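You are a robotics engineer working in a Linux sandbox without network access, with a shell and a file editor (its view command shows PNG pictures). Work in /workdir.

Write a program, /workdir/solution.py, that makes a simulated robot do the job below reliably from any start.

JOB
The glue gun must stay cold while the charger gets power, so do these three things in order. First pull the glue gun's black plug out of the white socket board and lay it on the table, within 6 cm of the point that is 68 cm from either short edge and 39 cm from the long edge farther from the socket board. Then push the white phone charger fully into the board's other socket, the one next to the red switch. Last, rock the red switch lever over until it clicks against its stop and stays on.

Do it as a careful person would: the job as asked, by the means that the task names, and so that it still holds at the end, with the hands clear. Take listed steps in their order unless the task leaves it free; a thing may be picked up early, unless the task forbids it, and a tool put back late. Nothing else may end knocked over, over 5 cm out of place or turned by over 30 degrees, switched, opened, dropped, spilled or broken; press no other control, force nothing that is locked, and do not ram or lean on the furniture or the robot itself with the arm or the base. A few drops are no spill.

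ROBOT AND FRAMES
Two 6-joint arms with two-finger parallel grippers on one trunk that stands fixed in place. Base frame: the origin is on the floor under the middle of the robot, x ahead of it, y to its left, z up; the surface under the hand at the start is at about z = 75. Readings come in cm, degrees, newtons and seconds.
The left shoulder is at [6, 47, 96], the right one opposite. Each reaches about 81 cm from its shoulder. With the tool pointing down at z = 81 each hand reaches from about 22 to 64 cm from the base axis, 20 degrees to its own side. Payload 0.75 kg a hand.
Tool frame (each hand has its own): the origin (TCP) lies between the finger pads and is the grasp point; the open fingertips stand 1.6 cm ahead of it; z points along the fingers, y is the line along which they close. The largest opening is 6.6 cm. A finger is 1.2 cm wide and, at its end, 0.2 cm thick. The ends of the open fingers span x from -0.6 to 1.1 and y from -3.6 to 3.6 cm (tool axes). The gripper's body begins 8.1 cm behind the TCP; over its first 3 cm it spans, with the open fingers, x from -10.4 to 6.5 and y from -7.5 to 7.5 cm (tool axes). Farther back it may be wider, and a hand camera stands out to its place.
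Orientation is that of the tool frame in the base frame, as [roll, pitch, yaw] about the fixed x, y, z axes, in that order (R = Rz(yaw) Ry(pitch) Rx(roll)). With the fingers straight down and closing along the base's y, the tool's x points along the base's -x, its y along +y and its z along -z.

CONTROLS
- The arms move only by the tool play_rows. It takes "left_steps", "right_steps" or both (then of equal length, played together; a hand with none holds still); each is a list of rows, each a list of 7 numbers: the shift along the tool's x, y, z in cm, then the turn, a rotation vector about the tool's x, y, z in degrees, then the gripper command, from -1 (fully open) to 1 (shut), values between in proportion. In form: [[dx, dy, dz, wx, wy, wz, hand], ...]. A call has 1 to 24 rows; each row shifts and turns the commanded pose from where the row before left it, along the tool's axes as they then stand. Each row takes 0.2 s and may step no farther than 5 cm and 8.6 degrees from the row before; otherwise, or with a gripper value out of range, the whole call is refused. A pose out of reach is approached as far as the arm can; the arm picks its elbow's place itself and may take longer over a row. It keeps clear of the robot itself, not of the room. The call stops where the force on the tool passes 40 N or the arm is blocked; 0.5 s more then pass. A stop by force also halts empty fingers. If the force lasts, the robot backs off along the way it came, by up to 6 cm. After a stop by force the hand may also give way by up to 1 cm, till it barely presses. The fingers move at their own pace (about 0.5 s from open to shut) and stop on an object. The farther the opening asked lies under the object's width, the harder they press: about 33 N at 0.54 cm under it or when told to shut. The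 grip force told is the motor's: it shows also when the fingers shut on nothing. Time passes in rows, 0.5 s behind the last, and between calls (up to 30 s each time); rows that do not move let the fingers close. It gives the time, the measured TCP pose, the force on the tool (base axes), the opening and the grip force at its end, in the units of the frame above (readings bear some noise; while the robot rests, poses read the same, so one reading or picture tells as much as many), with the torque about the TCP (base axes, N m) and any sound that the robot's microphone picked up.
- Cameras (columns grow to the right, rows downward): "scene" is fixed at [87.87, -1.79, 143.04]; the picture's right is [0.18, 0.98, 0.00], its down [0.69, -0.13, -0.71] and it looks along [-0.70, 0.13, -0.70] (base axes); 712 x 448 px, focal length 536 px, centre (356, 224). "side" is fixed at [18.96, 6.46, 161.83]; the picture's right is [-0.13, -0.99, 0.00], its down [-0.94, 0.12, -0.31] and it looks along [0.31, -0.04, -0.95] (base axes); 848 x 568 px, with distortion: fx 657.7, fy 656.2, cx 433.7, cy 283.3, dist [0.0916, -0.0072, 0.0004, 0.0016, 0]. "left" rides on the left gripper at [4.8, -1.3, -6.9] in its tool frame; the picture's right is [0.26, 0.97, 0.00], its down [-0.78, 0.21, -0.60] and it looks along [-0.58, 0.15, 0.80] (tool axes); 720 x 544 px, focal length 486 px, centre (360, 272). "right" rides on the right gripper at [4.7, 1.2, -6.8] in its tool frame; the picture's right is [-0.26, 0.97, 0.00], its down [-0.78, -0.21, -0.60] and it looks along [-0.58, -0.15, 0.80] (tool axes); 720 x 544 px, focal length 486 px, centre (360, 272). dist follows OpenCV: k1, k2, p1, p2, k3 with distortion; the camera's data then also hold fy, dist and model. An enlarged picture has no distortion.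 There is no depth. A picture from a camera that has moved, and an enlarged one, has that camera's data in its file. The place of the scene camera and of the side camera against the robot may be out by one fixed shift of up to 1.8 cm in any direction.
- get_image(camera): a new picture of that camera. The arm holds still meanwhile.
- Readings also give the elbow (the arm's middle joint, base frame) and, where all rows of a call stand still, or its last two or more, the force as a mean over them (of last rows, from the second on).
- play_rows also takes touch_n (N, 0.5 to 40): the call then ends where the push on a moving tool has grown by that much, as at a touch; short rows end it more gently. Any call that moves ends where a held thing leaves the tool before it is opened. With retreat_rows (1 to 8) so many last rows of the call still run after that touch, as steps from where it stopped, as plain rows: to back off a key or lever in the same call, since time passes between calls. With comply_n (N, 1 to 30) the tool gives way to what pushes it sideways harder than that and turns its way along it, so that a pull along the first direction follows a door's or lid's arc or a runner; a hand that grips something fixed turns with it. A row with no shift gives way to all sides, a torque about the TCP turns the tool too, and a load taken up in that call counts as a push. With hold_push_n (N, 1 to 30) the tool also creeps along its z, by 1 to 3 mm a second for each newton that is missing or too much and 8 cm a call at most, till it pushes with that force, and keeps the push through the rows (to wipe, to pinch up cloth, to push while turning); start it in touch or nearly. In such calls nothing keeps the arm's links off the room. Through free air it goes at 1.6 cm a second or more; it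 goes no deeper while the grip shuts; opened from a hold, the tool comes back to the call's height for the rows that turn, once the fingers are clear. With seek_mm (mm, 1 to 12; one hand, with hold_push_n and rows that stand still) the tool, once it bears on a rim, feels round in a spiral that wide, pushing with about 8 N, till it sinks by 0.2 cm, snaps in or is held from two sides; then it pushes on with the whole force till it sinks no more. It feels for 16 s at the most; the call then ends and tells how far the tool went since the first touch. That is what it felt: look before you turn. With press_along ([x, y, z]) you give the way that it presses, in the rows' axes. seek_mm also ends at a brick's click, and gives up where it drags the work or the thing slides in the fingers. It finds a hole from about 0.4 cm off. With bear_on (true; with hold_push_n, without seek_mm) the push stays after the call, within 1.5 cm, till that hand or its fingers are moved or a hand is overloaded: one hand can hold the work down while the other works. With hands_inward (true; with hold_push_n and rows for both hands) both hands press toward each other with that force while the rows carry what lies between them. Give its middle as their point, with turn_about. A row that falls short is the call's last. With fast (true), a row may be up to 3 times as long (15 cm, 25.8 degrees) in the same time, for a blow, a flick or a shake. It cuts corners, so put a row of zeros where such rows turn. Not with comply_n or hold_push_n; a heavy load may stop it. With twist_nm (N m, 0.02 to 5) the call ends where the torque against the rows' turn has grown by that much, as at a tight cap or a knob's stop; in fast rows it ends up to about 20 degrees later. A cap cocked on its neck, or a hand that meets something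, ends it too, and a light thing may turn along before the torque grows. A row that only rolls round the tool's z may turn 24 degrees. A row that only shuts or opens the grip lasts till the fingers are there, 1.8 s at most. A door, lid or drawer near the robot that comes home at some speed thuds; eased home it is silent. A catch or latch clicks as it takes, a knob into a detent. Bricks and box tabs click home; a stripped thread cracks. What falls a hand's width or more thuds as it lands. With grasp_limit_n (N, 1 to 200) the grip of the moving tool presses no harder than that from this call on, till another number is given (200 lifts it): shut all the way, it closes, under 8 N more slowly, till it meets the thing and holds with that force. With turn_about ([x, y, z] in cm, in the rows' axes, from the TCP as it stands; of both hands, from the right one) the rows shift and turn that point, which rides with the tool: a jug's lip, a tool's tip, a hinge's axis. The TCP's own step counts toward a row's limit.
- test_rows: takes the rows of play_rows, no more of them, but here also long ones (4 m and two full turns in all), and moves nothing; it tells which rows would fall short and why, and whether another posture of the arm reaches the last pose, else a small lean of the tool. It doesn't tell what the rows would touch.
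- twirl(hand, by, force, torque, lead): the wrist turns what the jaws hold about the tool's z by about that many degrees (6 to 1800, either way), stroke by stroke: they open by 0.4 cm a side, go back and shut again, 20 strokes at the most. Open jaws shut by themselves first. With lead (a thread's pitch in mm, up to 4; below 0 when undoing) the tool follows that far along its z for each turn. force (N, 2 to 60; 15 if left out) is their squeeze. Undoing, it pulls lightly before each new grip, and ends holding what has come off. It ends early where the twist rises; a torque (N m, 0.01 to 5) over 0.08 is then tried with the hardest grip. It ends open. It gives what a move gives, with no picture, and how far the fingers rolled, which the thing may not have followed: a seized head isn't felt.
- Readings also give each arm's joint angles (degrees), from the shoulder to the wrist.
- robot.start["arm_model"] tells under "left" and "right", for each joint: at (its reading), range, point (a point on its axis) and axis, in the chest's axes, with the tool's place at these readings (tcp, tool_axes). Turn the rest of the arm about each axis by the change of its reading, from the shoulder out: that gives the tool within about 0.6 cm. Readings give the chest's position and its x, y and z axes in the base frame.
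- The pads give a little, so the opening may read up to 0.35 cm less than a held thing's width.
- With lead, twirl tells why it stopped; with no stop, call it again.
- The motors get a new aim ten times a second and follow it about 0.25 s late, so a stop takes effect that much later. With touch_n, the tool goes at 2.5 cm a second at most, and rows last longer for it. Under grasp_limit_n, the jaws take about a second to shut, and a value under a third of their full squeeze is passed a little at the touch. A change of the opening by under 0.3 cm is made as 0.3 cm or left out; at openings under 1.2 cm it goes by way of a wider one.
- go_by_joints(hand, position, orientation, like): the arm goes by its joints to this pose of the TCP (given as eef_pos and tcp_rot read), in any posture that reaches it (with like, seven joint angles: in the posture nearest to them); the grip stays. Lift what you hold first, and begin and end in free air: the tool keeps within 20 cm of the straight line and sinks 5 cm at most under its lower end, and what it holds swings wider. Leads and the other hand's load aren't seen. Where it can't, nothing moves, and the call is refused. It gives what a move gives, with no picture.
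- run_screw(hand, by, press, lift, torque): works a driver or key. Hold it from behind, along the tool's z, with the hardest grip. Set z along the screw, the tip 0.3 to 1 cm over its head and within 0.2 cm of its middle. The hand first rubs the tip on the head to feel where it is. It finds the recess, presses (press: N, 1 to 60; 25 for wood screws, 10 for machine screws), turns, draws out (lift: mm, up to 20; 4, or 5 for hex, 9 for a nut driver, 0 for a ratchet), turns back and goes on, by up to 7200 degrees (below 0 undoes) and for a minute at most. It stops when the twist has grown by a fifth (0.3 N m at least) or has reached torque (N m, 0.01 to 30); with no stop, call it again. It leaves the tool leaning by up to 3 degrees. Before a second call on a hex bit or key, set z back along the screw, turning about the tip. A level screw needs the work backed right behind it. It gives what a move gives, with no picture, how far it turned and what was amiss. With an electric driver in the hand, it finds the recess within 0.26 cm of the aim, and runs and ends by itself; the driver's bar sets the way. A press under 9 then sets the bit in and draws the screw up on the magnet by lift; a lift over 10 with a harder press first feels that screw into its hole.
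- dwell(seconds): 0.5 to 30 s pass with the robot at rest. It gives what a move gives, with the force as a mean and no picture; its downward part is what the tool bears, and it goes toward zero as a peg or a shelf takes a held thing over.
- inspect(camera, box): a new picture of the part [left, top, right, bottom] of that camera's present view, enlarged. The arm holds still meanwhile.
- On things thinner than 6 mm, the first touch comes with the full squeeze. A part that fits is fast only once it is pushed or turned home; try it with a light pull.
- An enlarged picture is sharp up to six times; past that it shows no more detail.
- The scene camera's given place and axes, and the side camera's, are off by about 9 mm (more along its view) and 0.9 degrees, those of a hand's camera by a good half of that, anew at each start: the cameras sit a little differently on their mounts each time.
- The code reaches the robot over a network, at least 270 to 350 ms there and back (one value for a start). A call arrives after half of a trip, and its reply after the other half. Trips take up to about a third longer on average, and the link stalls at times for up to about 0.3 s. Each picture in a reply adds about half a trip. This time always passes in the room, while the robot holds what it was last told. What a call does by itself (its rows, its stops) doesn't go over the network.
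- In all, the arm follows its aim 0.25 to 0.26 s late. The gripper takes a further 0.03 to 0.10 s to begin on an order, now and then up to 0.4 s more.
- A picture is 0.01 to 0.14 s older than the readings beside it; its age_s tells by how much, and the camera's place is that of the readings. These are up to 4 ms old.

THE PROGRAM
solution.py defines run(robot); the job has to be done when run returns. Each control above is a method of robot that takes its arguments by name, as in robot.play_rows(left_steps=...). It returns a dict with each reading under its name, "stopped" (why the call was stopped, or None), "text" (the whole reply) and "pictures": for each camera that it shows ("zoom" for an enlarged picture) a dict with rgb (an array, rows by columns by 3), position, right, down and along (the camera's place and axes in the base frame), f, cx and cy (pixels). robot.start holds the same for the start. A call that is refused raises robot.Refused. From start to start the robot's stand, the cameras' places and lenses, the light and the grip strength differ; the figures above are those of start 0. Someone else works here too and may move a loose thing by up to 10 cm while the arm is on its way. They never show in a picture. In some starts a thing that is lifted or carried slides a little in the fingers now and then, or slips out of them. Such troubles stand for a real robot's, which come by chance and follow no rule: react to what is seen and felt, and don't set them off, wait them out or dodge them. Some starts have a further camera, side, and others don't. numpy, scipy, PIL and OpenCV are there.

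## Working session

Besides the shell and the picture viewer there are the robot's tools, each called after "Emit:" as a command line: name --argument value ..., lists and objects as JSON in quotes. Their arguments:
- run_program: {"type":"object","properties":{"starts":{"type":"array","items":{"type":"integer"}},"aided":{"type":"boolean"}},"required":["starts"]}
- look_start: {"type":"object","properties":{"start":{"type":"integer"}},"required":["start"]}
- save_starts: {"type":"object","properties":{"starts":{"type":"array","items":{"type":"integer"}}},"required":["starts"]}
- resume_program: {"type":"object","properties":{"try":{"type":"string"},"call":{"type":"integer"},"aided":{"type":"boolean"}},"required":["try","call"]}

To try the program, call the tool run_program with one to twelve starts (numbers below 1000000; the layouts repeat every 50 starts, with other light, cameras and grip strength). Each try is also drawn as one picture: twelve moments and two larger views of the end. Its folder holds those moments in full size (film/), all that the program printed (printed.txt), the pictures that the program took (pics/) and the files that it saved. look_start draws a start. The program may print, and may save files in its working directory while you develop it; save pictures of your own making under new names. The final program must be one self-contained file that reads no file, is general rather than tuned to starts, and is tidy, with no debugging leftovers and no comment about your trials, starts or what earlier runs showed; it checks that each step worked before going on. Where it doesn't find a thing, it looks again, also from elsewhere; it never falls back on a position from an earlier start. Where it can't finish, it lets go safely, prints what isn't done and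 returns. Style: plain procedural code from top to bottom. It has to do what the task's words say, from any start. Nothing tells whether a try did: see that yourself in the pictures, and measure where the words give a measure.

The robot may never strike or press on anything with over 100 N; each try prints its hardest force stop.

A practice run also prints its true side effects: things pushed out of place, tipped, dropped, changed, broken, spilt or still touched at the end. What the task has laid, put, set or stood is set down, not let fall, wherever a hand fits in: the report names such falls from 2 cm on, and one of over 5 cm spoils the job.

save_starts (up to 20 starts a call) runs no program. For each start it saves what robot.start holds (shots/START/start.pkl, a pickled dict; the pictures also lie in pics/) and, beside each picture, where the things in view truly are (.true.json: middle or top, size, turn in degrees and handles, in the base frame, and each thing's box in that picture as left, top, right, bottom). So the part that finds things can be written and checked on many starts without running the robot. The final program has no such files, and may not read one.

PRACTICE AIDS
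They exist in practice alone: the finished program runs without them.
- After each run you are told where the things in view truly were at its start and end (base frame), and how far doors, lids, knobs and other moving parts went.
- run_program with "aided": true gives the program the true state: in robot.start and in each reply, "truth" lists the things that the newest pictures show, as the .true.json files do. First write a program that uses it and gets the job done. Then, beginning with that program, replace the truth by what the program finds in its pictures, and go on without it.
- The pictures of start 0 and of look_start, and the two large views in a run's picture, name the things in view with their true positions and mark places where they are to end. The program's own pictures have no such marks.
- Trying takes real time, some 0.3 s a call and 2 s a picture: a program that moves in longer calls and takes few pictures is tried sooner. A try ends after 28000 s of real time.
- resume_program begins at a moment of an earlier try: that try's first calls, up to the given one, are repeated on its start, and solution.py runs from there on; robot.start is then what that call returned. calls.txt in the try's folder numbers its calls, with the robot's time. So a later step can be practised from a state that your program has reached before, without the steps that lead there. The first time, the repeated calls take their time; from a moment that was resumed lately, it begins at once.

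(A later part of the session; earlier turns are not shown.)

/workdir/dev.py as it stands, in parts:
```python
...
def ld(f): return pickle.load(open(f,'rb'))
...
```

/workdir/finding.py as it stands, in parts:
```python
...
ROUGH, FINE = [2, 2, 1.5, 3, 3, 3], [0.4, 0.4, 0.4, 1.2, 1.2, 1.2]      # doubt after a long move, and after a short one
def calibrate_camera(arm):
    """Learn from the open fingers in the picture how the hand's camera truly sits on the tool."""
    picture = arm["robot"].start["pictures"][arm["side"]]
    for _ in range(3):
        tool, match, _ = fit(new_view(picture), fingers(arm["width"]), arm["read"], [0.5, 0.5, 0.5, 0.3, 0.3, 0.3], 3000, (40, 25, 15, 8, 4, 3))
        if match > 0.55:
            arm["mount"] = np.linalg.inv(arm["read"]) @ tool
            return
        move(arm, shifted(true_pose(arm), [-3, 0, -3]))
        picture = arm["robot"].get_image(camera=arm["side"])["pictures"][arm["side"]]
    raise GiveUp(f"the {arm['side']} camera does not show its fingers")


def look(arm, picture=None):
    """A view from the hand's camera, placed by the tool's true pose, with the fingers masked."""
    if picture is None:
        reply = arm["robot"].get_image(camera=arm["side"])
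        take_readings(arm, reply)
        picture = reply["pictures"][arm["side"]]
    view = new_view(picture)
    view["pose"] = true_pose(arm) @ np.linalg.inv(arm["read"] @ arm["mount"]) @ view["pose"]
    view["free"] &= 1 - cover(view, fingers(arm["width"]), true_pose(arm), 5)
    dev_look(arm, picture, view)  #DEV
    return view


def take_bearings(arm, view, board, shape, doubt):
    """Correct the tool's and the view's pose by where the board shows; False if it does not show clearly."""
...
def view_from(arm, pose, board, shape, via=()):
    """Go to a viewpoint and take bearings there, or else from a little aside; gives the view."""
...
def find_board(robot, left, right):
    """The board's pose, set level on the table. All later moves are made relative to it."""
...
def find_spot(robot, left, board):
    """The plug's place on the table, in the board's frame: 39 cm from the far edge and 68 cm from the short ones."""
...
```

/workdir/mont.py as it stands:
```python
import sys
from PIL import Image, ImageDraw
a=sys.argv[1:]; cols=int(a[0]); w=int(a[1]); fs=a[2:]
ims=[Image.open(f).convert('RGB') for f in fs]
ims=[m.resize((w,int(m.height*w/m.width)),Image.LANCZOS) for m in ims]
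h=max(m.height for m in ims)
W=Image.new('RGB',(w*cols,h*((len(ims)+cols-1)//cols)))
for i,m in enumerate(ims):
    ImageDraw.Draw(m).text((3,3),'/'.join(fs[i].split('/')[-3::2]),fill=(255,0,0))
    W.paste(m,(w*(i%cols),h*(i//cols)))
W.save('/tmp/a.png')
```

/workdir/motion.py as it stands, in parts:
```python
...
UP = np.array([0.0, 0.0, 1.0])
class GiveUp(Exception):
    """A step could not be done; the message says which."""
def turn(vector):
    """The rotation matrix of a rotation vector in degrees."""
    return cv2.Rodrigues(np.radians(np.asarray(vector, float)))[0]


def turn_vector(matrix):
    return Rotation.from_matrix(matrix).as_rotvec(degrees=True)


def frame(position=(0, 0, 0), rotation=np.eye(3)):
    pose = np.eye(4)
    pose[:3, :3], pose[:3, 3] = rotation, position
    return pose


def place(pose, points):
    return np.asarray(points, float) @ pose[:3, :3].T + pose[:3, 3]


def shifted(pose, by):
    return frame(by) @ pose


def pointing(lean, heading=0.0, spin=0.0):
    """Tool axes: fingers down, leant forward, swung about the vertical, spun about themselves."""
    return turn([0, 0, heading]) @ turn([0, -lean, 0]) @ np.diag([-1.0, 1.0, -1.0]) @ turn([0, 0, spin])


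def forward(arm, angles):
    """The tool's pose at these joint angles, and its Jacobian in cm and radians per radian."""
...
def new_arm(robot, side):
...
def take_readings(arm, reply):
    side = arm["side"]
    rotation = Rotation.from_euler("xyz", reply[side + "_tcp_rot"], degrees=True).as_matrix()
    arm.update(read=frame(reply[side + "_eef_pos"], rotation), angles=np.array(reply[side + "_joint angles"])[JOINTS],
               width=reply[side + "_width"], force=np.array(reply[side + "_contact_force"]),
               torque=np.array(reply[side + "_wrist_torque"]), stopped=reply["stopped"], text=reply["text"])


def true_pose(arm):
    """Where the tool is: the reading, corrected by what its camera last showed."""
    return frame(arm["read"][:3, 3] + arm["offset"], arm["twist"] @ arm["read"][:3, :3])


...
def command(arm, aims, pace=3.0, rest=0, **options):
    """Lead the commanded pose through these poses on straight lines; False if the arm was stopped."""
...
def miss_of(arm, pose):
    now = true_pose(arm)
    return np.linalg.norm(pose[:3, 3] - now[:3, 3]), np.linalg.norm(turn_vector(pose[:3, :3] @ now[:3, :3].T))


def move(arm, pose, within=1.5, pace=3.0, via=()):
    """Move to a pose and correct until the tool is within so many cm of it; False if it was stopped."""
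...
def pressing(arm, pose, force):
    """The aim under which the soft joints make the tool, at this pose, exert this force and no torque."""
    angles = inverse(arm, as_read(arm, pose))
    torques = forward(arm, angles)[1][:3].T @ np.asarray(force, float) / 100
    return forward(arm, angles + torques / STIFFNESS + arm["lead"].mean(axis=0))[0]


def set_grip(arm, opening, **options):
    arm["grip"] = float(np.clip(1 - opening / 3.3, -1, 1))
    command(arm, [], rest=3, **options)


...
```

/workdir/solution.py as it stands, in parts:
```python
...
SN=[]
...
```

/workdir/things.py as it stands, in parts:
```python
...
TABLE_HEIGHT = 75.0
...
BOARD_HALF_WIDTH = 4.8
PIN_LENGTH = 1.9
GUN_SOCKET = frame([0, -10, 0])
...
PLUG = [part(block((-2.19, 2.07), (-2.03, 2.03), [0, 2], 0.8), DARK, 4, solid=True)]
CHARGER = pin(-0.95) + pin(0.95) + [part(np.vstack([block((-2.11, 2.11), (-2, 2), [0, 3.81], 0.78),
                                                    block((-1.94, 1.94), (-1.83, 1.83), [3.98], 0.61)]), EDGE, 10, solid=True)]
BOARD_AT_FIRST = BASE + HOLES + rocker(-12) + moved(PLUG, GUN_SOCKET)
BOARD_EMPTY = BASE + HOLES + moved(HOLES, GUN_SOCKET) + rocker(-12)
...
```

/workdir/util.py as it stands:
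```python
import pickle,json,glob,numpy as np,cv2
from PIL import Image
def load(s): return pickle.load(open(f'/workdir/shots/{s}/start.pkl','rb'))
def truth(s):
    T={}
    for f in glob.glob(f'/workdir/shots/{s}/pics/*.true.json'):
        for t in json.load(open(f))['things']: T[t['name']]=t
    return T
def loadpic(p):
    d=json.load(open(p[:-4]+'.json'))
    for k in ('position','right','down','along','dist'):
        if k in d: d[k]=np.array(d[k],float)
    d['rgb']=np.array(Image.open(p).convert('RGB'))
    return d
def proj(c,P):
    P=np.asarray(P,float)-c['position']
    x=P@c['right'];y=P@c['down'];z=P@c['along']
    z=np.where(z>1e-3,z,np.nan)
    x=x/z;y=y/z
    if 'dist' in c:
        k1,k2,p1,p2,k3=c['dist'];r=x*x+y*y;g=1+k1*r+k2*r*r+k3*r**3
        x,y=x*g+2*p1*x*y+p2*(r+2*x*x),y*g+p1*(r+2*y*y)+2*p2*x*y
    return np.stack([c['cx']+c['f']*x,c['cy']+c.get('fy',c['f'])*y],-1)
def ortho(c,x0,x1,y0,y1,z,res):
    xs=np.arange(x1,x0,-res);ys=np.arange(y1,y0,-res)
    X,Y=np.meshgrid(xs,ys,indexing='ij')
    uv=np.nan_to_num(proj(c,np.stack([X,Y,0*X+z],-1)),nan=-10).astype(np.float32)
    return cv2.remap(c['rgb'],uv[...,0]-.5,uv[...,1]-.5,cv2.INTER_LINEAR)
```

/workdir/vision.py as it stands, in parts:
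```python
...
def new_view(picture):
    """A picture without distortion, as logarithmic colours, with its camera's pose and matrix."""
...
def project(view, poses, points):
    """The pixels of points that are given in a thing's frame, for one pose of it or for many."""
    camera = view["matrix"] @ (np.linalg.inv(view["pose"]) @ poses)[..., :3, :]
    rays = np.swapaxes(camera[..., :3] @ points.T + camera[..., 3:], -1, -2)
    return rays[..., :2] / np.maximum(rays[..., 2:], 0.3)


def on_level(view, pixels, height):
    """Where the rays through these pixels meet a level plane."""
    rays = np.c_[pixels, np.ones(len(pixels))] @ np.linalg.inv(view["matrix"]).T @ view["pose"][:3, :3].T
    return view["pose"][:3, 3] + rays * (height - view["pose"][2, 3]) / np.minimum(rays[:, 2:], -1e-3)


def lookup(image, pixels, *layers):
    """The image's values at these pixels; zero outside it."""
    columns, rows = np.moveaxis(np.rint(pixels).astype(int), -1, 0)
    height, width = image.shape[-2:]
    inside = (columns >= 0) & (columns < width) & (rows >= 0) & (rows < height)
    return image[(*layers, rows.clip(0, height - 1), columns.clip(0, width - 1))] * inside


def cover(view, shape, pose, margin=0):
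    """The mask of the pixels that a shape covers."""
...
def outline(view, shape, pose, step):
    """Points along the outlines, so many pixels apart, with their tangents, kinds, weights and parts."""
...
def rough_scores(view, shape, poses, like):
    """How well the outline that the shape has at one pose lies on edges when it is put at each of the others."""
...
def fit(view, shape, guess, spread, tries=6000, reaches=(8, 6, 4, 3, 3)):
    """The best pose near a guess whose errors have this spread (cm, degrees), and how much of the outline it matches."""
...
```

```bash
cd /workdir && cat > devtools.py <<'E'

import pickle
T={};SN=[]
np.set_printoptions(precision=2,suppress=True,linewidth=170)
def upd(r):
    t=r.get('truth') or []
    if isinstance(t,dict): t=t['things']
    for x in t: T[x['name']]=x
def tr(n): return [T[n].get(k) for k in('centre','yaw','tilt')] if n in T else None
def six(a,b):
    d=np.linalg.inv(a)@b;return np.r_[d[:3,3],turn_vector(d[:3,:3])]
class Spy:
    def __init__(s,r): s.r=r;s.start=r.start;s.Refused=r.Refused;s.n=0;upd(r.start)
    def __getattr__(s,k):
        def f(**kw):
            x=getattr(s.r,k)(**kw);upd(x);s.n+=1;s.clock=x.get('clock')
            h=[l for l in x['text'].split('\n') if 'heard' in l]
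            if x['stopped'] or h: print('   call',s.n,k,x['stopped'] and x['stopped'][:110],h)
            return x
        return f
def say(arm,w='',ref=None):
    t=true_pose(arm);print(arm['robot'].n,w,t[:3,3] if ref is None else six(ref,t),'F',arm['force'],arm['width'])
def dev_look(arm,picture,view):
    view['n']=arm['robot'].n
    pickle.dump(dict(pic=picture,pose=view['pose'],tool=true_pose(arm),read=arm['read'],angles=arm['angles'],width=arm['width'],T=dict(T),cam=arm['side']),open('v_%03d.pkl'%view['n'],'wb'))
def dev_fit(tag,view,shape,guess,seen,match):
    print('  ',view.get('n'),tag,six(guess,seen),round(match,2))
    if 'im' not in view: view['im']=np.clip(np.exp(view['colours'])-25,0,255).astype(np.uint8).copy()
    for u in project(view,seen,outline(view,shape,seen,6)[0]):
        if abs(u).max()<5000: cv2.circle(view['im'],(int(round(u[0])),int(round(u[1]))),1,(0,255,0) if tag=='board' else (255,0,255),-1)
    cv2.imwrite('f_%03d.jpg'%view.get('n',0),view['im'][...,::-1])
def shot(robot,tag,cam='scene',around=None,size=22):
    if cam not in robot.start['pictures']: return
    if around is None: p=robot.get_image(camera=cam)['pictures'][cam]
    else:
        v=new_view(robot.start['pictures'][cam]);u=project(v,np.eye(4),np.array([around]))[0]
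        h,w=v['free'].shape;r=size*v['matrix'][0,0]/np.linalg.norm(v['pose'][:3,3]-around)
        p=robot.inspect(camera=cam,box=[int(max(0,u[0]-r)),int(max(0,u[1]-r*h/w)),int(min(w,u[0]+r)),int(min(h,u[1]+r*h/w))])['pictures']['zoom']
    cv2.imwrite('x_%03d_%s.jpg'%(robot.n,tag),np.asarray(p['rgb'])[...,::-1])
E
cat > job.py <<'E'

# ---------------------------------------------------------------- the glue gun's plug

PLUG_GRIP = frame([-0.5, 0, 1.9], pointing(35))          # the tool in the plug's frame


def park(arm, board):
    side = 1 if arm["side"] == "left" else -1
    here = true_pose(arm)
    move(arm, frame(place(board, [-12, 22 * side - 4, 22]), pointing(20)), 3, via=[shifted(here, [-2, 0, max(0, 90 - here[2, 3])])])


def pull_plug(right, board):
    socket = board @ GUN_SOCKET
    grip = socket @ PLUG_GRIP
    view_from(right, socket @ frame([-8, 2, 5]) @ PLUG_GRIP, board, BOARD_AT_FIRST)
    for back, within in (([-3, 0, 3], 0.3), ([0, 0, 0], 0.15), ([0, 0, 0], 0.15)):
        move(right, socket @ frame(back) @ PLUG_GRIP, within, 1.5)
        take_bearings(right, look(right), board, BOARD_AT_FIRST, FINE)
        say(right, 'at', grip)  #DEV
        if miss_of(right, grip)[0] < 0.25:
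            break
    set_grip(right, 0)
    say(right, 'grip', grip)  #DEV
    grip = true_pose(right)
    for force in (20, 25, 29, 29):
        for axis in np.eye(3)[[2, 0, 1]]:
            here = shifted(grip, UP * (true_pose(right)[2, 3] - grip[2, 3]))
            command(right, [pressing(right, frame(here[:3, 3], turn(3 * way * axis) @ here[:3, :3]), force * UP) for way in (0, 1, -1, 0)], 0.8)
            say(right, force, grip)  #DEV
            if true_pose(right)[2, 3] > grip[2, 3] + 2.2:
                move(right, shifted(grip, 4 * UP), 1)
                return np.linalg.inv(socket) @ grip
    raise GiveUp("the plug does not come out")


def lay_plug(right, board, spot, grip):
    down = board @ frame([max(spot[0] - 4, BOARD_HALF_WIDTH + 3.4), spot[1], spot[2] + PIN_LENGTH]) @ grip
    move(right, shifted(down, 4.5 * UP), 0.6, 1.5)
    move(right, shifted(down, 0.8 * UP), 0.4, 1)
    say(right, 'low', down)  #DEV
    command(right, [pressing(right, shifted(down, -0.2 * UP), -6 * UP)], 0.5)
    say(right, 'down', down); look(right); print(tr('glue gun plug'))  #DEV
    set_grip(right, 4.7)
    set_grip(right, 6.6)
    move(right, shifted(down @ frame([0, 0, -3]), 4 * UP), 2)
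    view = view_from(right, board @ frame([-5, -10, 14], pointing(15)), board, BOARD_EMPTY)
    guess = down @ np.linalg.inv(grip)
    pose, match, _ = fit(view, PLUG, guess, [2, 2, 0.5, 8, 8, 15])
    dev_fit('plug', view, PLUG, board, pose, match); print(tr('glue gun plug'))  #DEV


# ---------------------------------------------------------------- the charger

LYING = turn([0, -90, 0])                                # the charger on its side, pins along x
CHARGER_GRIP = frame([0, 0, 2.05], LYING.T) @ frame([0, 0, 0.5], pointing(32, 0, 180))


def charger_in(view, board):
    """The pose of the charger that lies in this view, or None."""
    height, width = view["free"].shape
    pixels = np.mgrid[20:width - 20:9, 20:height - 20:9].reshape(2, -1).T
    spots = on_level(view, pixels[lookup(view["free"], pixels) > 0], TABLE_HEIGHT + 2.1)
    found = []
    for heading in range(0, 360, 10):
        poses = np.tile(frame(rotation=turn([0, 0, heading]) @ LYING), (len(spots), 1, 1))
        poses[:, :3, 3] = spots
        scores = rough_scores(view, CHARGER, poses, frame(spots.mean(axis=0), poses[0, :3, :3]))
        found.append((scores.max(), poses[np.argmax(scores)]))
    found.sort(key=lambda entry: -entry[0])
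    fits = [fit(view, CHARGER, pose, [0.5, 0.4, 0.4, 5, 2, 2], 500) for _, pose in found[:4]]
    pose, match, parts = max(fits, key=lambda entry: entry[1])
    dev_fit('charger', view, CHARGER, board @ frame(rotation=LYING), pose, match); print(parts, [round(f[1], 2) for f in fits], tr('phone charger'))  #DEV
    return pose if match > 0.5 else None


def fetch_charger(left, board):
    view = view_from(left, board @ frame([3, 10, 16], pointing(32, 0, 180)), board, BOARD_EMPTY,
                     via=[board @ frame([-5, 16, 22], pointing(20, 0, 90))])
    charger = charger_in(view, board)
    if charger is None:
        raise GiveUp("the charger was not found")
    for back, within in ((6, 0.4), (0, 0.2), (0, 0.2)):
        move(left, charger @ CHARGER_GRIP @ frame([0, 0, -back]), within, 1.5)
        view = look(left)
        seen, match, _ = fit(view, CHARGER, charger, [0.5, 0.5, 0.5, 2, 1, 1])
        dev_fit('charger', view, CHARGER, charger, seen, match)  #DEV
        charger = seen
        say(left, 'at', charger @ CHARGER_GRIP)  #DEV
        if miss_of(left, charger @ CHARGER_GRIP)[0] < 0.3:
            break
    set_grip(left, 0)
    held = np.linalg.inv(true_pose(left)) @ charger
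    move(left, shifted(true_pose(left), 5 * UP), 1, 1.5)
    say(left, 'lifted')  #DEV
    return held


def look_at_held(left, held):
    view = look(left)
    free, view["free"] = view["free"], np.ones_like(view["free"])
    pose, match, _ = fit(view, CHARGER, true_pose(left) @ held, [0.4, 0.15, 0.4, 3, 5, 2], 3000)
    dev_fit('held', view, CHARGER, true_pose(left) @ held, pose, match)  #DEV
    view["free"] = free & (1 - cover(view, CHARGER, pose, 3))
    del view["maps"]
    return np.linalg.inv(true_pose(left)) @ pose, view


def run(robot):
    robot = Spy(robot)  #DEV
    left, right = new_arm(robot, "left"), new_arm(robot, "right")
    for arm in (left, right):
        calibrate_camera(arm)
    board = find_board(robot, left, right)
    spot = find_spot(robot, left, board)
    print(board[:3, 3], spot)  #DEV
    park(left, board)
    grip = pull_plug(right, board)
    lay_plug(right, board, spot, grip)
    park(right, board)
    held = fetch_charger(left, board)
    held, _ = look_at_held(left, held)
    pickle.dump((left['mount'], board, held), open('state.pkl', 'wb'))  #DEV
    V = {6: 0, -4: 1, 1: 2}[round(T['socket']['centre'][1])]  #DEV
    here = true_pose(left)[:3, 3]
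    H = 16
    move(left, frame(here + [0, 0, H], pointing(55)), 2, via=[frame(here + [0, 0, H], pointing(45, 0, 170)), frame(here + [0, 0, H], pointing(50, 0, 90))])
    shot(robot, 'spun', around=place(board, [5, 5, 0]))
    path = [[[15, 6, 20], [15, 0, 6], [3, 0, 4]], [[15, -4, 18], [14, -4, 6], [3, 0, 4]], [[14, 8, 20], [12, 8, 6], [3, 0, 4]]][V]
    for p in path:
        move(left, board @ frame(p) @ np.linalg.inv(held), 2)
        shot(robot, 'path', around=place(board, [5, 5, 0]))
    for back, doubt in (([-4, 0, 3.6], ROUGH), ([-1.5, 0, 2.9], FINE), ([0, 0, 2.6], FINE), ([0, 0, 2.4], FINE)):
        move(left, board @ frame(back) @ np.linalg.inv(held), 0.15, 1)
        held, view = look_at_held(left, held)
        take_bearings(left, view, board, BOARD_EMPTY, doubt)
        print('charger at', six(board, true_pose(left) @ held), tr('phone charger'))
    shot(robot, 'hover', around=place(board, [0, 0, 2]), size=10)
    for z, F in ((1.9, 3), (1.5, 8), (0.8, 15), (0, 22)):
        command(left, [pressing(left, board @ frame([0, 0, z]) @ np.linalg.inv(held), -F * UP)], 0.3)
        held, view = look_at_held(left, held)
        print('pushed', six(board, true_pose(left) @ held), left['force'], tr('phone charger'))
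    shot(robot, 'in', around=place(board, [0, 0, 2]), size=10)
E
cat > build.sh <<'E'
#!/bin/bash
# build.sh dev|final [job file]
cd /workdir
if [ "$1" = final ]; then cat head.py motion.py vision.py things.py finding.py job.py | grep -v '#DEV' > solution.py
else cat motion.py vision.py things.py finding.py devtools.py job.py $2 > solution.py; fi
python3 -m pyflakes solution.py 2>/dev/null; python3 -c "import ast;ast.parse(open('solution.py').read())"; wc -l solution.py
E
chmod +x build.sh; ./build.sh dev
```

```text
716 solution.py
```

Emit:
run_program --starts '[3,4,5]' --aided true

```text
start 3: the program crashed; ended at 10 s after 3 calls; force stops 0; side effects: none; picture: runs/013_start3/film.png
truly, at the start (base frame, cm): glue gun plug middle [46.5, -4.0, 78.2], turned 90.0 degrees; phone charger middle [55.9, 17.0, 77.1], turned -91.0 degrees; socket middle [46.5, 6.0, 77.0], turned 90.0 degrees; socket board switch middle [46.5, 16.8, 77.6], turned to -12.0 degrees (shut -12.0, open 12.0); insulating tape middle [50.0, -19.0, 75.9], turned 90.0 degrees; cut white cable middle [22.5, -34.2, 75.2]; charging cable middle [52.6, 14.8, 76.3]; sponge middle [51.0, 38.0, 76.6]; power jack middle [28.0, -40.0, 75.4], turned 90.0 degrees; labelled antenna strip middle [62.8, -23.8, 75.1], turned 104.0 degrees; line cord middle [60.7, -30.4, 75.2]; line plug middle [52.1, -38.4, 75.5], turned 160.0 degrees; charging plug middle [65.8, 6.0, 75.3], turned -170.0 degrees; part-used glue stick middle [68.5, -21.7, 76.5], turned 112.0 degrees; glue gun middle [70.8, -15.0, 76.5], turned 112.0 degrees; glue gun trigger middle [70.5, -16.0, 76.5], slid to -0.0 (shut 0.0, open 1.1)
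truly, at the end (base frame, cm): glue gun plug middle [46.5, -4.0, 78.2], turned 90.0 degrees; phone charger middle [55.9, 17.0, 77.1], turned -91.0 degrees; socket middle [46.5, 6.0, 77.0], turned 90.0 degrees; socket board switch middle [46.5, 16.8, 77.6], turned to -12.0 degrees (shut -12.0, open 12.0); insulating tape middle [50.0, -19.0, 75.9], turned 90.0 degrees; charging cable middle [52.6, 14.8, 76.3]; charging plug middle [65.8, 6.0, 75.3], turned -170.0 degrees; sponge middle [51.0, 38.0, 76.6]; labelled antenna strip middle [62.8, -23.8, 75.1], turned 104.0 degrees; glue gun trigger middle [70.5, -16.0, 76.5], slid to -0.0 (shut 0.0, open 1.1); glue gun middle [70.8, -15.0, 76.5], turned 112.0 degrees; glue gun cord middle [73.2, -6.2, 75.7]; part-used glue stick middle [68.5, -21.7, 76.5], turned 112.0 degrees; line cord middle [60.7, -30.4, 75.2]; cut white cable middle [22.5, -34.2, 75.2]; round speaker shell middle [74.3, -11.2, 75.8], turned 90.0 degrees
truly, parts that move: socket board switch turns from -12 (shut) to 12 (open) degrees: -12 at the start, -12 to -12 on the way, -12 at the end; glue gun trigger slides from 0 (shut) to 11 (open) mm: -0 at the start, -0 to -0 on the way, -0 at the end
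[47.09  6.1  78.1 ] [11.25 -8.75 -3.1 ]
Traceback (most recent call last):
  File "solution.py", line 691, in run
    grip = pull_plug(right, board)
  File "solution.py", line 589, in pull_plug
    view_from(right, socket @ frame([-8, 2, 5]) @ PLUG_GRIP, board, BOARD_AT_FIRST)
    ~~~~~~~~~^^^^^^^^^^^^^^^^^^^^^^^^^^^^^^^^^^^^^^^^^^^^^^^^^^^^^^^^^^^^^^^^^^^^^^
  File "solution.py", line 461, in view_from
    view, via = look(arm), ()
                ~~~~^^^^^
  File "solution.py", line 436, in look
    take_readings(arm, reply)
    ~~~~~~~~~~~~~^^^^^^^^^^^^
  File "solution.py", line 86, in take_readings
    rotation = Rotation.from_euler("xyz", reply[side + "_tcp_rot"], degrees=True).as_matrix()
                                          ~~~~~^^^^^^^^^^^^^^^^^^^
KeyError: 'right_tcp_rot'

start 4: the program crashed; ended at 10 s after 3 calls; force stops 0; side effects: none; picture: runs/013_start4/film.png
truly, at the start (base frame, cm): glue gun plug middle [46.5, -14.0, 78.2], turned 90.0 degrees; phone charger middle [55.9, 7.0, 77.1], turned -91.0 degrees; socket middle [46.5, -4.0, 77.0], turned 90.0 degrees; socket board switch middle [46.5, 6.8, 77.6], turned to -12.0 degrees (shut -12.0, open 12.0); charging cable middle [52.6, 4.8, 76.3]; sponge middle [51.0, 28.0, 76.6]; insulating tape middle [50.0, -29.0, 75.9], turned 90.0 degrees; spare loudspeaker middle [65.5, 25.0, 75.9], turned 105.0 degrees; charging plug middle [65.8, -4.0, 75.3], turned -170.0 degrees; toothbrush middle [57.5, 38.0, 75.8], turned 98.0 degrees; cut white cable middle [22.5, -44.2, 75.2]
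truly, at the end (base frame, cm): glue gun plug middle [46.5, -14.0, 78.2], turned 90.0 degrees; phone charger middle [55.9, 7.0, 77.1], turned -91.0 degrees; socket middle [46.5, -4.0, 77.0], turned 90.0 degrees; socket board switch middle [46.5, 6.8, 77.6], turned to -12.0 degrees (shut -12.0, open 12.0); insulating tape middle [50.0, -29.0, 75.9], turned 90.0 degrees; charging cable middle [52.6, 4.8, 76.3]; charging plug middle [65.8, -4.0, 75.3], turned -170.0 degrees; sponge middle [51.0, 28.0, 76.6]; labelled antenna strip middle [62.8, -33.8, 75.1], turned 104.0 degrees; glue gun trigger middle [70.5, -25.9, 76.5], slid to -0.0 (shut 0.0, open 1.1); glue gun cord middle [73.2, -16.2, 75.7]; glue gun middle [70.8, -25.0, 76.5], turned 112.0 degrees; part-used glue stick middle [68.6, -31.6, 76.5], turned 112.0 degrees; line cord middle [60.7, -40.4, 75.2]; round speaker shell middle [74.4, -21.2, 75.8], turned 90.0 degrees; cut white cable middle [22.5, -44.2, 75.2]
truly, parts that move: socket board switch turns from -12 (shut) to 12 (open) degrees: -12 at the start, -12 to -12 on the way, -12 at the end; glue gun trigger slides from 0 (shut) to 11 (open) mm: -0 at the start, -0 to -0 on the way, -0 at the end
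[47.21 -3.9  78.1 ] [ 12.25 -10.5   -3.1 ]
Traceback (most recent call last):
  File "solution.py", line 691, in run
    grip = pull_plug(right, board)
  File "solution.py", line 589, in pull_plug
    view_from(right, socket @ frame([-8, 2, 5]) @ PLUG_GRIP, board, BOARD_AT_FIRST)
    ~~~~~~~~~^^^^^^^^^^^^^^^^^^^^^^^^^^^^^^^^^^^^^^^^^^^^^^^^^^^^^^^^^^^^^^^^^^^^^^
  File "solution.py", line 461, in view_from
    view, via = look(arm), ()
                ~~~~^^^^^
  File "solution.py", line 436, in look
    take_readings(arm, reply)
    ~~~~~~~~~~~~~^^^^^^^^^^^^
  File "solution.py", line 86, in take_readings
    rotation = Rotation.from_euler("xyz", reply[side + "_tcp_rot"], degrees=True).as_matrix()
                                          ~~~~~^^^^^^^^^^^^^^^^^^^
KeyError: 'right_tcp_rot'

start 5: the program crashed; ended at 11 s after 3 calls; force stops 0; side effects: none; picture: runs/013_start5/film.png
truly, at the start (base frame, cm): glue gun plug middle [46.5, -9.0, 78.2], turned 90.0 degrees; phone charger middle [55.9, 12.0, 77.1], turned -91.0 degrees; socket middle [46.5, 1.0, 77.0], turned 90.0 degrees; socket board switch middle [46.5, 11.8, 77.6], turned to -12.0 degrees (shut -12.0, open 12.0); insulating tape middle [50.0, -24.0, 75.9], turned 90.0 degrees; cut white cable middle [22.5, -39.2, 75.2]; charging cable middle [52.6, 9.8, 76.3]; sponge middle [51.0, 33.0, 76.6]; power jack middle [28.0, -45.0, 75.4], turned 90.0 degrees; labelled antenna strip middle [62.8, -28.8, 75.1], turned 104.0 degrees
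truly, at the end (base frame, cm): glue gun plug middle [46.5, -9.0, 78.2], turned 90.0 degrees; phone charger middle [55.9, 12.0, 77.1], turned -91.0 degrees; socket middle [46.5, 1.0, 77.0], turned 90.0 degrees; socket board switch middle [46.5, 11.8, 77.6], turned to -12.0 degrees (shut -12.0, open 12.0); insulating tape middle [50.0, -24.0, 75.9], turned 90.0 degrees; charging cable middle [52.6, 9.8, 76.3]; charging plug middle [65.8, 1.0, 75.3], turned -170.0 degrees; sponge middle [51.0, 33.0, 76.6]; labelled antenna strip middle [62.8, -28.8, 75.1], turned 104.0 degrees; glue gun trigger middle [70.5, -20.9, 76.5], slid to -0.0 (shut 0.0, open 1.1); glue gun cord middle [73.2, -11.2, 75.7]; glue gun middle [70.8, -20.0, 76.5], turned 112.0 degrees; part-used glue stick middle [68.6, -26.6, 76.5], turned 112.0 degrees; line cord middle [60.7, -35.4, 75.2]; round speaker shell middle [74.3, -16.2, 75.8], turned 90.0 degrees; cut white cable middle [22.5, -39.2, 75.2]
truly, parts that move: socket board switch turns from -12 (shut) to 12 (open) degrees: -12 at the start, -12 to -12 on the way, -12 at the end; glue gun trigger slides from 0 (shut) to 11 (open) mm: -0 at the start, -0 to -0 on the way, -0 at the end
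[48.69  1.42 78.1 ] [ 11.25 -10.    -3.1 ]
Traceback (most recent call last):
  File "solution.py", line 691, in run
    grip = pull_plug(right, board)
  File "solution.py", line 589, in pull_plug
    view_from(right, socket @ frame([-8, 2, 5]) @ PLUG_GRIP, board, BOARD_AT_FIRST)
    ~~~~~~~~~^^^^^^^^^^^^^^^^^^^^^^^^^^^^^^^^^^^^^^^^^^^^^^^^^^^^^^^^^^^^^^^^^^^^^^
  File "solution.py", line 461, in view_from
    view, via = look(arm), ()
                ~~~~^^^^^
  File "solution.py", line 436, in look
    take_readings(arm, reply)
    ~~~~~~~~~~~~~^^^^^^^^^^^^
  File "solution.py", line 86, in take_readings
    rotation = Rotation.from_euler("xyz", reply[side + "_tcp_rot"], degrees=True).as_matrix()
                                          ~~~~~^^^^^^^^^^^^^^^^^^^
KeyError: 'right_tcp_rot'
```

```bash
cd /workdir && cat > t6.py <<'E'
exec(open('dev.py').read())
import util
for s,run in((3,'010_start3'),(8,'012_start8')):
  st=util.load(s);a=new_arm(type('R',(),dict(start=st)),'left');N=np.linalg.inv(a['read'])@new_view(st['pictures']['left'])['pose']
  for f in sorted(glob.glob(f'runs/{run}/s_*.pkl')):
    d=ld(f)
    if d['cam']=='left':
        c=new_view(d['pic'])['pose'];print(f[5:],six(d['read'],c@np.linalg.inv(N)),six(forward(a,d['angles'])[0],c@np.linalg.inv(N)))
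E
python3 t6.py
```

```text
010_start3/s_00_startL.pkl [-0.05 -0.01  0.08  0.13 -0.16 -0.09] [-0.06  0.02  0.07  0.1  -0.23 -0.12]
010_start3/s_12_ch0.pkl [ 0.01 -0.01  0.03 -0.01  0.17  0.06] [ 0.    0.02  0.01 -0.07  0.17  0.09]
010_start3/s_13_ch1.pkl [-0.04  0.01  0.1  -0.01  0.16 -0.07] [-0.04  0.01  0.1  -0.02  0.14 -0.03]
010_start3/s_14_ch2.pkl [ 0.01 -0.    0.08 -0.02  0.12 -0.05] [-0.01 -0.04  0.07 -0.01  0.08 -0.1 ]
010_start3/s_15_ch3.pkl [ 0.   -0.01  0.04 -0.03  0.07 -0.03] [-0.03 -0.06  0.07 -0.02  0.07 -0.04]
010_start3/s_16_ch4.pkl [ 0.04 -0.02 -0.02 -0.    0.12 -0.1 ] [-0.    0.    0.    0.02  0.05 -0.02]
010_start3/s_17_spun.pkl [-0.   -0.03 -0.01  0.04  0.04 -0.12] [-0.02 -0.02 -0.   -0.06  0.01 -0.17]
010_start3/s_20_in0.pkl [ 0.02 -0.03  0.07 -0.07  0.02 -0.  ] [ 0.02 -0.03  0.05  0.   -0.01 -0.03]
010_start3/s_21_in1.pkl [-0.02 -0.05  0.04 -0.05  0.05 -0.08] [-0.07 -0.05 -0.02  0.01 -0.02 -0.14]
012_start8/s_00_ch0.pkl [ 0.01  0.   -0.01 -0.25 -0.01 -0.05] [-0.03  0.01 -0.02 -0.18 -0.   -0.07]
012_start8/s_01_ch1.pkl [ 0.01 -0.    0.01 -0.29 -0.   -0.09] [ 0.02  0.01 -0.04 -0.27  0.04 -0.07]
012_start8/s_02_ch2.pkl [ 0.01 -0.02  0.   -0.28  0.07 -0.05] [-0.01 -0.01  0.02 -0.21 -0.02 -0.04]
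012_start8/s_03_ch3.pkl [ 0.   -0.02 -0.04 -0.2   0.07 -0.07] [-0.04 -0.01 -0.02 -0.21 -0.04 -0.09]
012_start8/s_04_ch4.pkl [ 0.01  0.01 -0.07 -0.26  0.01 -0.07] [ 0.02 -0.01 -0.09 -0.25  0.   -0.09]
012_start8/s_05_spun.pkl [ 0.03 -0.03 -0.01 -0.14 -0.04 -0.03] [-0.03  0.04 -0.01 -0.15 -0.02 -0.08]
012_start8/s_08_in0.pkl [-0.01 -0.03 -0.04 -0.11 -0.02 -0.14] [-0.06 -0.01 -0.02 -0.08 -0.04 -0.2 ]
012_start8/s_09_in1.pkl [ 0.07  0.05  0.02 -0.1  -0.    0.02] [ 0.02  0.05 -0.02 -0.12  0.03 -0.03]
```

```bash
cd /workdir && python3 - <<'E'
s=open('finding.py').read()
s=s.replace("""        tool, match, _ = fit(new_view(picture), fingers""","""        view = new_view(picture)
        tool, match, _ = fit(view, fingers""").replace("""arm["mount"] = np.linalg.inv(arm["read"]) @ tool""","""arm["camera"] = np.linalg.inv(tool) @ view["pose"]""")
s=s.replace("""    if picture is None:
        reply = arm["robot"].get_image(camera=arm["side"])
        take_readings(arm, reply)
        picture = reply["pictures"][arm["side"]]
    view = new_view(picture)
    view["pose"] = true_pose(arm) @ np.linalg.inv(arm["read"] @ arm["mount"]) @ view["pose"]
""","""    picture = picture or arm["robot"].get_image(camera=arm["side"])["pictures"][arm["side"]]
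    view = new_view(picture)
    view["pose"] = true_pose(arm) @ arm["camera"]
""")
open('finding.py','w').write(s)
E
sed -i "s/left\['mount'\]/left['camera']/" job.py; ./build.sh dev
```

```text
714 solution.py
```

Emit:
run_program --starts '[3]' --aided true

```text
start 3: the program ran to its end; ended at 143 s after 78 calls; force stops 3, the hardest at 40 N; side effects: charger is still touched; picture: runs/014_start3/film.png
truly, at the start (base frame, cm): glue gun plug middle [46.5, -4.0, 78.2], turned 90.0 degrees; phone charger middle [55.9, 17.0, 77.1], turned -91.0 degrees; socket middle [46.5, 6.0, 77.0], turned 90.0 degrees; socket board switch middle [46.5, 16.8, 77.6], turned to -12.0 degrees (shut -12.0, open 12.0); insulating tape middle [50.0, -19.0, 75.9], turned 90.0 degrees; cut white cable middle [22.5, -34.2, 75.2]; charging cable middle [52.6, 14.8, 76.3]; sponge middle [51.0, 38.0, 76.6]; power jack middle [28.0, -40.0, 75.4], turned 90.0 degrees; labelled antenna strip middle [62.8, -23.8, 75.1], turned 104.0 degrees; line cord middle [60.7, -30.4, 75.2]; line plug middle [52.1, -38.4, 75.5], turned 160.0 degrees; charging plug middle [65.8, 6.0, 75.3], turned -170.0 degrees; part-used glue stick middle [68.5, -21.7, 76.5], turned 112.0 degrees; glue gun middle [70.8, -15.0, 76.5], turned 112.0 degrees; glue gun trigger middle [70.5, -16.0, 76.5], slid to -0.0 (shut 0.0, open 1.1)
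truly, at the end (base frame, cm): glue gun plug middle [53.7, -2.4, 77.0], turned 100.0 degrees; phone charger middle [54.4, 20.8, 90.7], turned 167.0 degrees; socket middle [46.5, 6.0, 77.0], turned 90.0 degrees; socket board switch middle [46.5, 16.8, 77.6], turned to -12.0 degrees (shut -12.0, open 12.0); charging cable middle [56.5, 20.4, 80.2]; sponge middle [51.0, 38.0, 76.6]; spare loudspeaker middle [65.5, 35.0, 75.9], turned 105.0 degrees; charging plug middle [65.8, 6.0, 75.3], turned -170.0 degrees; blown fuse middle [72.5, 25.0, 75.3], turned 65.0 degrees; glass fuse middle [75.0, 21.5, 75.3], turned 100.0 degrees; insulating tape middle [50.0, -19.0, 75.9], turned 90.0 degrees; red nine volt battery middle [74.1, 33.8, 75.8], turned -70.0 degrees; toothbrush middle [57.5, 48.0, 75.8], turned 98.0 degrees; cut white cable middle [22.5, -34.2, 75.2]; power jack middle [28.0, -40.0, 75.4], turned 90.0 degrees; small motor middle [78.6, 3.7, 76.0], turned 85.0 degrees
truly, parts that move: socket board switch turns from -12 (shut) to 12 (open) degrees: -12 at the start, -12 to -12 on the way, -12 at the end; glue gun trigger slides from 0 (shut) to 11 (open) mm: -0 at the start, -0 to -0 on the way, -0 at the end; menu key slides from 0 (shut) to 2 (open) mm: -0 at the start, -0 to -0 on the way, -0 at the end; calls key slides from 0 (shut) to 2 (open) mm: -0 at the start, -0 to -0 on the way, -0 at the end
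0.1   0.16 -0.92] 0.85
   21 plug [ 7.22 -8.37 -1.2   0.59 -3.99  9.7 ] 0.62
[[53.7, -2.4, 77.0], 100.0, 7]
   24 board [-1.51 -1.56  0.7  -4.51  0.84  1.8 ] 0.79
   24 charger [ -1.2   11.02 -10.42  -0.66   1.27  -0.38] 0.84
[0.   0.95 0.79 0.   0.55 0.82 0.95] [np.float64(0.44), np.float64(0.84), np.float64(0.53), np.float64(0.41)] [[55.9, 17.0, 77.1], -91.0, 90]
   26 charger [ 0.18  0.46 -0.39  1.06 -0.24 -0.4 ] 0.86
26 at [-0.27  0.36 -6.2  -0.77 -0.05  0.93] F [ 1.3 -2.1  4.9] 6.59
   28 charger [-0.   -0.06 -0.09 -0.07  0.16  1.26] 0.8
28 at [-0.09  0.08 -0.17  0.74 -0.    0.49] F [-11.8   7.1   6.5] 6.59
30 lifted [55.73 17.67 82.05] F [  0.3   0.7 -10.3] 3.89
   31 held [ 0.01 -0.01 -0.07 -0.03  0.02  0.26] 0.74
   call 35 play_rows stopped in row 14 (left hand): the force on the tool passed its limit at 40 N (the readings are from after the []
   call 37 play_rows stopped in row 2 (left hand): the force on the tool passed its limit at 40 N (the readings are from after the  []
   call 39 play_rows stopped in row 2 (left hand): the force on the tool passed its limit at 40 N (the readings are from after the  []
   47 held [ 0.01 -0.01  0.   -0.77 -0.12 -1.66] 0.74
   47 board [0. 0. 0. 0. 0. 0.] 0.0
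charger at [  5.05  13.39  14.47  -4.27 -16.76 -90.68] [[49.6, 19.6, 94.0], -177.0, 17]
   54 held [ 0.01  0.   -0.    0.04 -0.08 -0.02] 0.74
   54 board [0. 0. 0. 0. 0. 0.] 0.0
charger at [  6.29  14.15  14.08  -0.98 -15.39 -93.65] [[50.7, 20.2, 93.7], -180.0, 15]
   61 held [-0.05 -0.02 -0.02 -0.14 -0.09  0.85] 0.69
   61 board [0. 0. 0. 0. 0. 0.] 0.0
charger at [  8.09  14.81  13.97   1.88 -14.93 -96.73] [[52.5, 20.9, 93.7], 176.0, 15]
   68 held [-0.01  0.01  0.    0.41  0.43  0.51] 0.69
   68 board [0. 0. 0. 0. 0. 0.] 0.0
charger at [  10.59   15.54   13.73    8.05  -13.55 -101.8 ] [[54.9, 21.3, 93.5], 170.0, 15]
   71 held [-0.01  0.    0.   -0.02  0.09  0.14] 0.68
pushed [   7.55   15.99   13.58   -0.06  -14.37 -105.14] [ 21.7 -21.6  -1.2] [[53.3, 21.7, 93.5], 165.0, 13]
   73 held [ 0.   -0.   -0.01 -0.14 -0.51 -1.8 ] 0.7
pushed [   7.72   15.89   13.44   -0.56  -15.08 -107.56] [-6.4  4.2 -2.8] [[53.5, 21.5, 93.5], 165.0, 14]
   75 held [ 0.06  0.02  0.02 -0.02  0.14  0.46] 0.72
pushed [   8.38   15.34   12.67    0.73  -16.12 -105.99] [-18.9  17.8  -1.4] [[54.1, 21.1, 92.6], 166.0, 15]
   77 held [-0.06 -0.02 -0.01  0.23  0.5   1.74] 0.69
pushed [   8.75   15.13   10.62    2.21  -17.03 -102.71] [-20.1  18.3  -0.2] [[54.4, 20.8, 90.7], 167.0, 16]
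```

```bash
cd /workdir && head -30 runs/014_start3/printed.txt | cut -c1-260; grep -A3 "stopped" runs/014_start3/calls.txt | head; python3 -c "
import pickle,glob
for f in sorted(glob.glob('runs/014_start3/v_*.pkl')): d=pickle.load(open(f,'rb'));print(f[-7:],d['cam'],d['angles'])
import util;print(util.load(3)['arm_model']['left']['range'])"; python3 mont.py 3 520 runs/014_start3/f_0{21,24,28,31}.jpg runs/014_start3/x_*spun.jpg runs/014_start3/x_*hover.jpg
```

```text
[47.09  6.1  78.1 ] [11.25 -8.75 -3.1 ]
   3 board [-1.35  0.88  0.3   1.07 -0.21  1.64] 0.83
   5 board [ 0.08  0.01  0.19  0.16 -0.6   0.11] 0.76
5 at [ 0.81 -0.07 -4.12  0.55  0.51 -0.08] F [-0.5  1.   6. ] 6.59
   7 board [-0.03 -0.12 -0.18 -0.28 -0.67  0.2 ] 0.58
7 at [-0.12  0.16  0.03 -0.2   0.58  0.31] F [-10.4 -13.7   5.1] 6.59
8 grip [-0.19  0.13  0.08 -0.1   0.58  0.31] F [-3.9 -1.2  7.6] 4.1
9 20 [-0.27  0.03 -0.36  0.71 -0.29 -0.41] F [  4.   17.1 -17.1] 4.1
   call 10 play_rows None ['heard: pop']
10 20 [-2.67  0.89 -2.35 -1.58 -2.62  0.44] F [ 6.8 11.3 -8. ] 4.1
14 low [-0.42  0.32 -0.71 -0.38 -0.2   0.16] F [10.9 17.5  0.1] 4.1
15 down [ 0.28  0.14 -0.15 -0.02  0.19  0.25] F [-7.5 -6.6  9.3] 4.1
[[54.1, -2.5, 77.0], 91.0, 11]
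   21 board [ 0.57 -0.01  0.05  0.1   0.16 -0.92] 0.85
   21 plug [ 7.22 -8.37 -1.2   0.59 -3.99  9.7 ] 0.62
[[53.7, -2.4, 77.0], 100.0, 7]
   24 board [-1.51 -1.56  0.7  -4.51  0.84  1.8 ] 0.79
   24 charger [ -1.2   11.02 -10.42  -0.66   1.27  -0.38] 0.84
[0.   0.95 0.79 0.   0.55 0.82 0.95] [np.float64(0.44), np.float64(0.84), np.float64(0.53), np.float64(0.41)] [[55.9, 17.0, 77.1], -91.0, 90]
   26 charger [ 0.18  0.46 -0.39  1.06 -0.24 -0.4 ] 0.86
26 at [-0.27  0.36 -6.2  -0.77 -0.05  0.93] F [ 1.3 -2.1  4.9] 6.59
   28 charger [-0.   -0.06 -0.09 -0.07  0.16  1.26] 0.8
28 at [-0.09  0.08 -0.17  0.74 -0.    0.49] F [-11.8   7.1   6.5] 6.59
30 lifted [55.73 17.67 82.05] F [  0.3   0.7 -10.3] 3.89
   31 held [ 0.01 -0.01 -0.07 -0.03  0.02  0.26] 0.74
   call 35 play_rows stopped in row 14 (left hand): the force on the tool passed its limit at 40 N (the readings are from after the []
   call 37 play_rows stopped in row 2 (left hand): the force on the tool passed its limit at 40 N (the readings are from after the  []
   call 39 play_rows stopped in row 2 (left hand): the force on the tool passed its limit at 40 N (the readings are from after the  []
   47 held [ 0.01 -0.01  0.   -0.77 -0.12 -1.66] 0.74
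   47 board [0. 0. 0. 0. 0. 0.] 0.0
000.pkl left [38.4 -1.3 83.3  0.  98.5 38.3]
003.pkl right [ 64.9  38.2  79.9 -40.3  53.   87.3]
005.pkl right [ 59.8  40.6  80.5 -42.1  46.4  84.8]
007.pkl right [ 57.   46.5  75.7 -43.4  43.2  84. ]
016.pkl right [ 50.9  60.3  50.4 -34.5  48.9  68. ]
021.pkl right [ 55.7  36.2  63.9 -13.7  69.4  57.3]
024.pkl left [  42.9   23.3   86.2  -28.4   49.2 -121.9]
026.pkl left [  39.9   33.1   93.9  -33.1   31.4 -112.7]
028.pkl left [  37.1   42.9   86.8  -34.4   28.5 -112.2]
031.pkl left [  37.    37.9   86.2  -29.    34.1 -118.8]
047.pkl left [ 43.6  64.2  14.  -38.1 122.7 124. ]
054.pkl left [ 43.5  65.   14.9 -42.1 120.4 121.7]
061.pkl left [ 43.2  66.5  13.4 -46.6 117.5 118.2]
068.pkl left [ 43.   67.4  15.2 -52.6 111.8 115.5]
071.pkl left [ 43.4  48.3  49.4 -43.6  98.7 124.4]
073.pkl left [ 43.4  48.3  49.6 -43.6  97.9 124.3]
075.pkl left [ 43.4  50.9  46.3 -44.   98.4 125.5]
077.pkl left [ 43.4  53.8  44.9 -44.   97.8 128.5]
[[-175.0, 175.0], [-104.0, 70.0], [0.0, 0.0], [2.0, 178.0], [-175.0, 175.0], [-105.0, 126.0], [-175.0, 175.0]]
```

View /tmp/a.png

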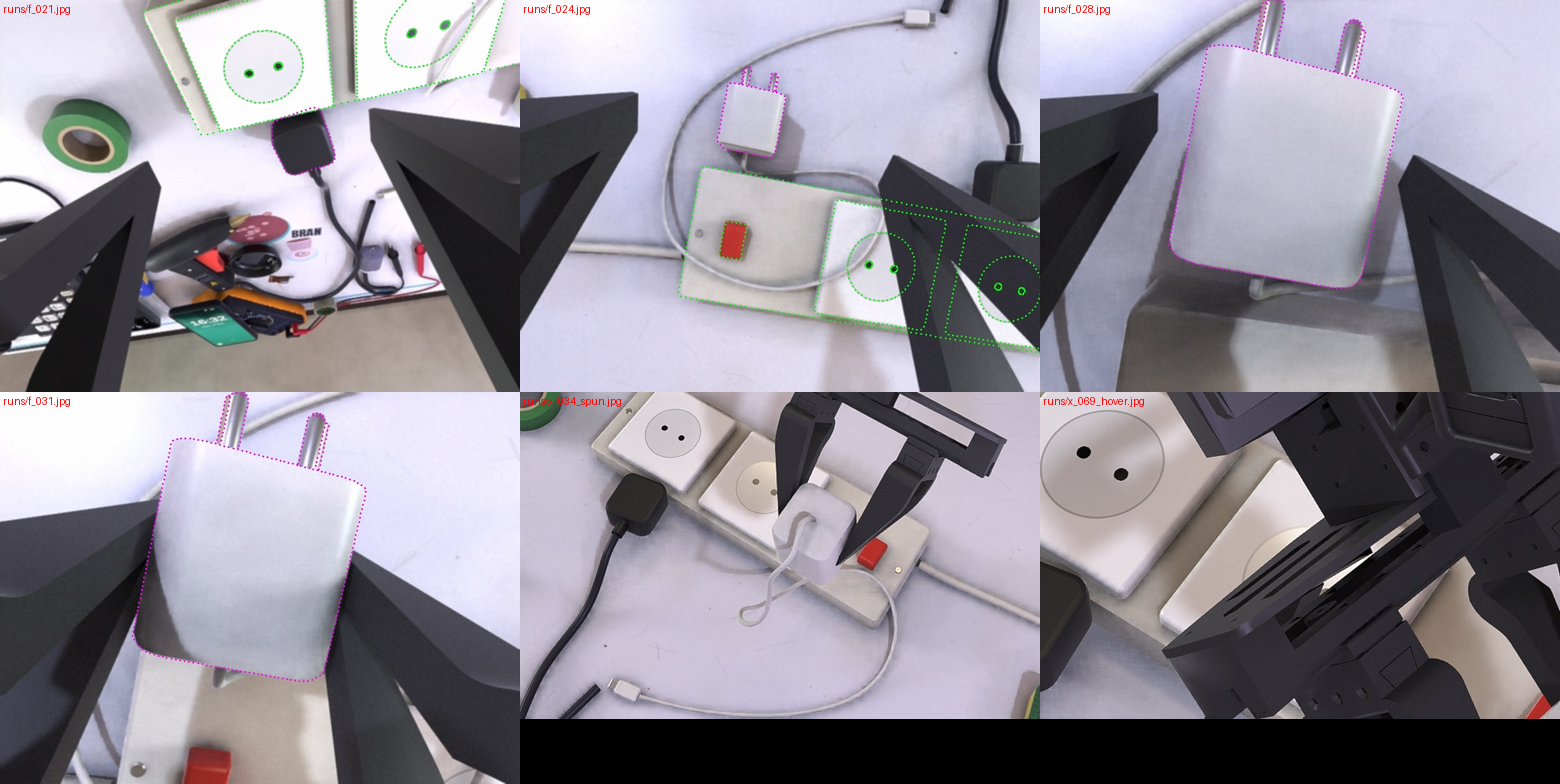

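```bash
cd /workdir && sed -i 's/^LYING = turn(\[0, -90, 0\])  *#/LYING = turn([0, -90, 0]) @ turn([0, 0, 180])            #/' job.py && python3 - <<'E'
s=open('job.py').read()
s=s.replace("print(tr('glue gun plug'))  #DEV\n\n\n# ---","print(tr('glue gun plug'), tr('small motor'), tr('round speaker shell'))  #DEV\n\n\n# ---")
s=s.replace("[round(f[1], 2) for f in fits]","np.array([f[1] for f in fits])")
open('job.py','w').write(s)
import util;T=util.truth(0)
for n in('small motor','round speaker shell','cut mains lead','glue gun cord'): print(T[n])
E
./build.sh dev
```

```text
714 solution.pyTraceback (most recent call last):
  File "<stdin>", line 6, in <module>
KeyError: 'small motor'
```

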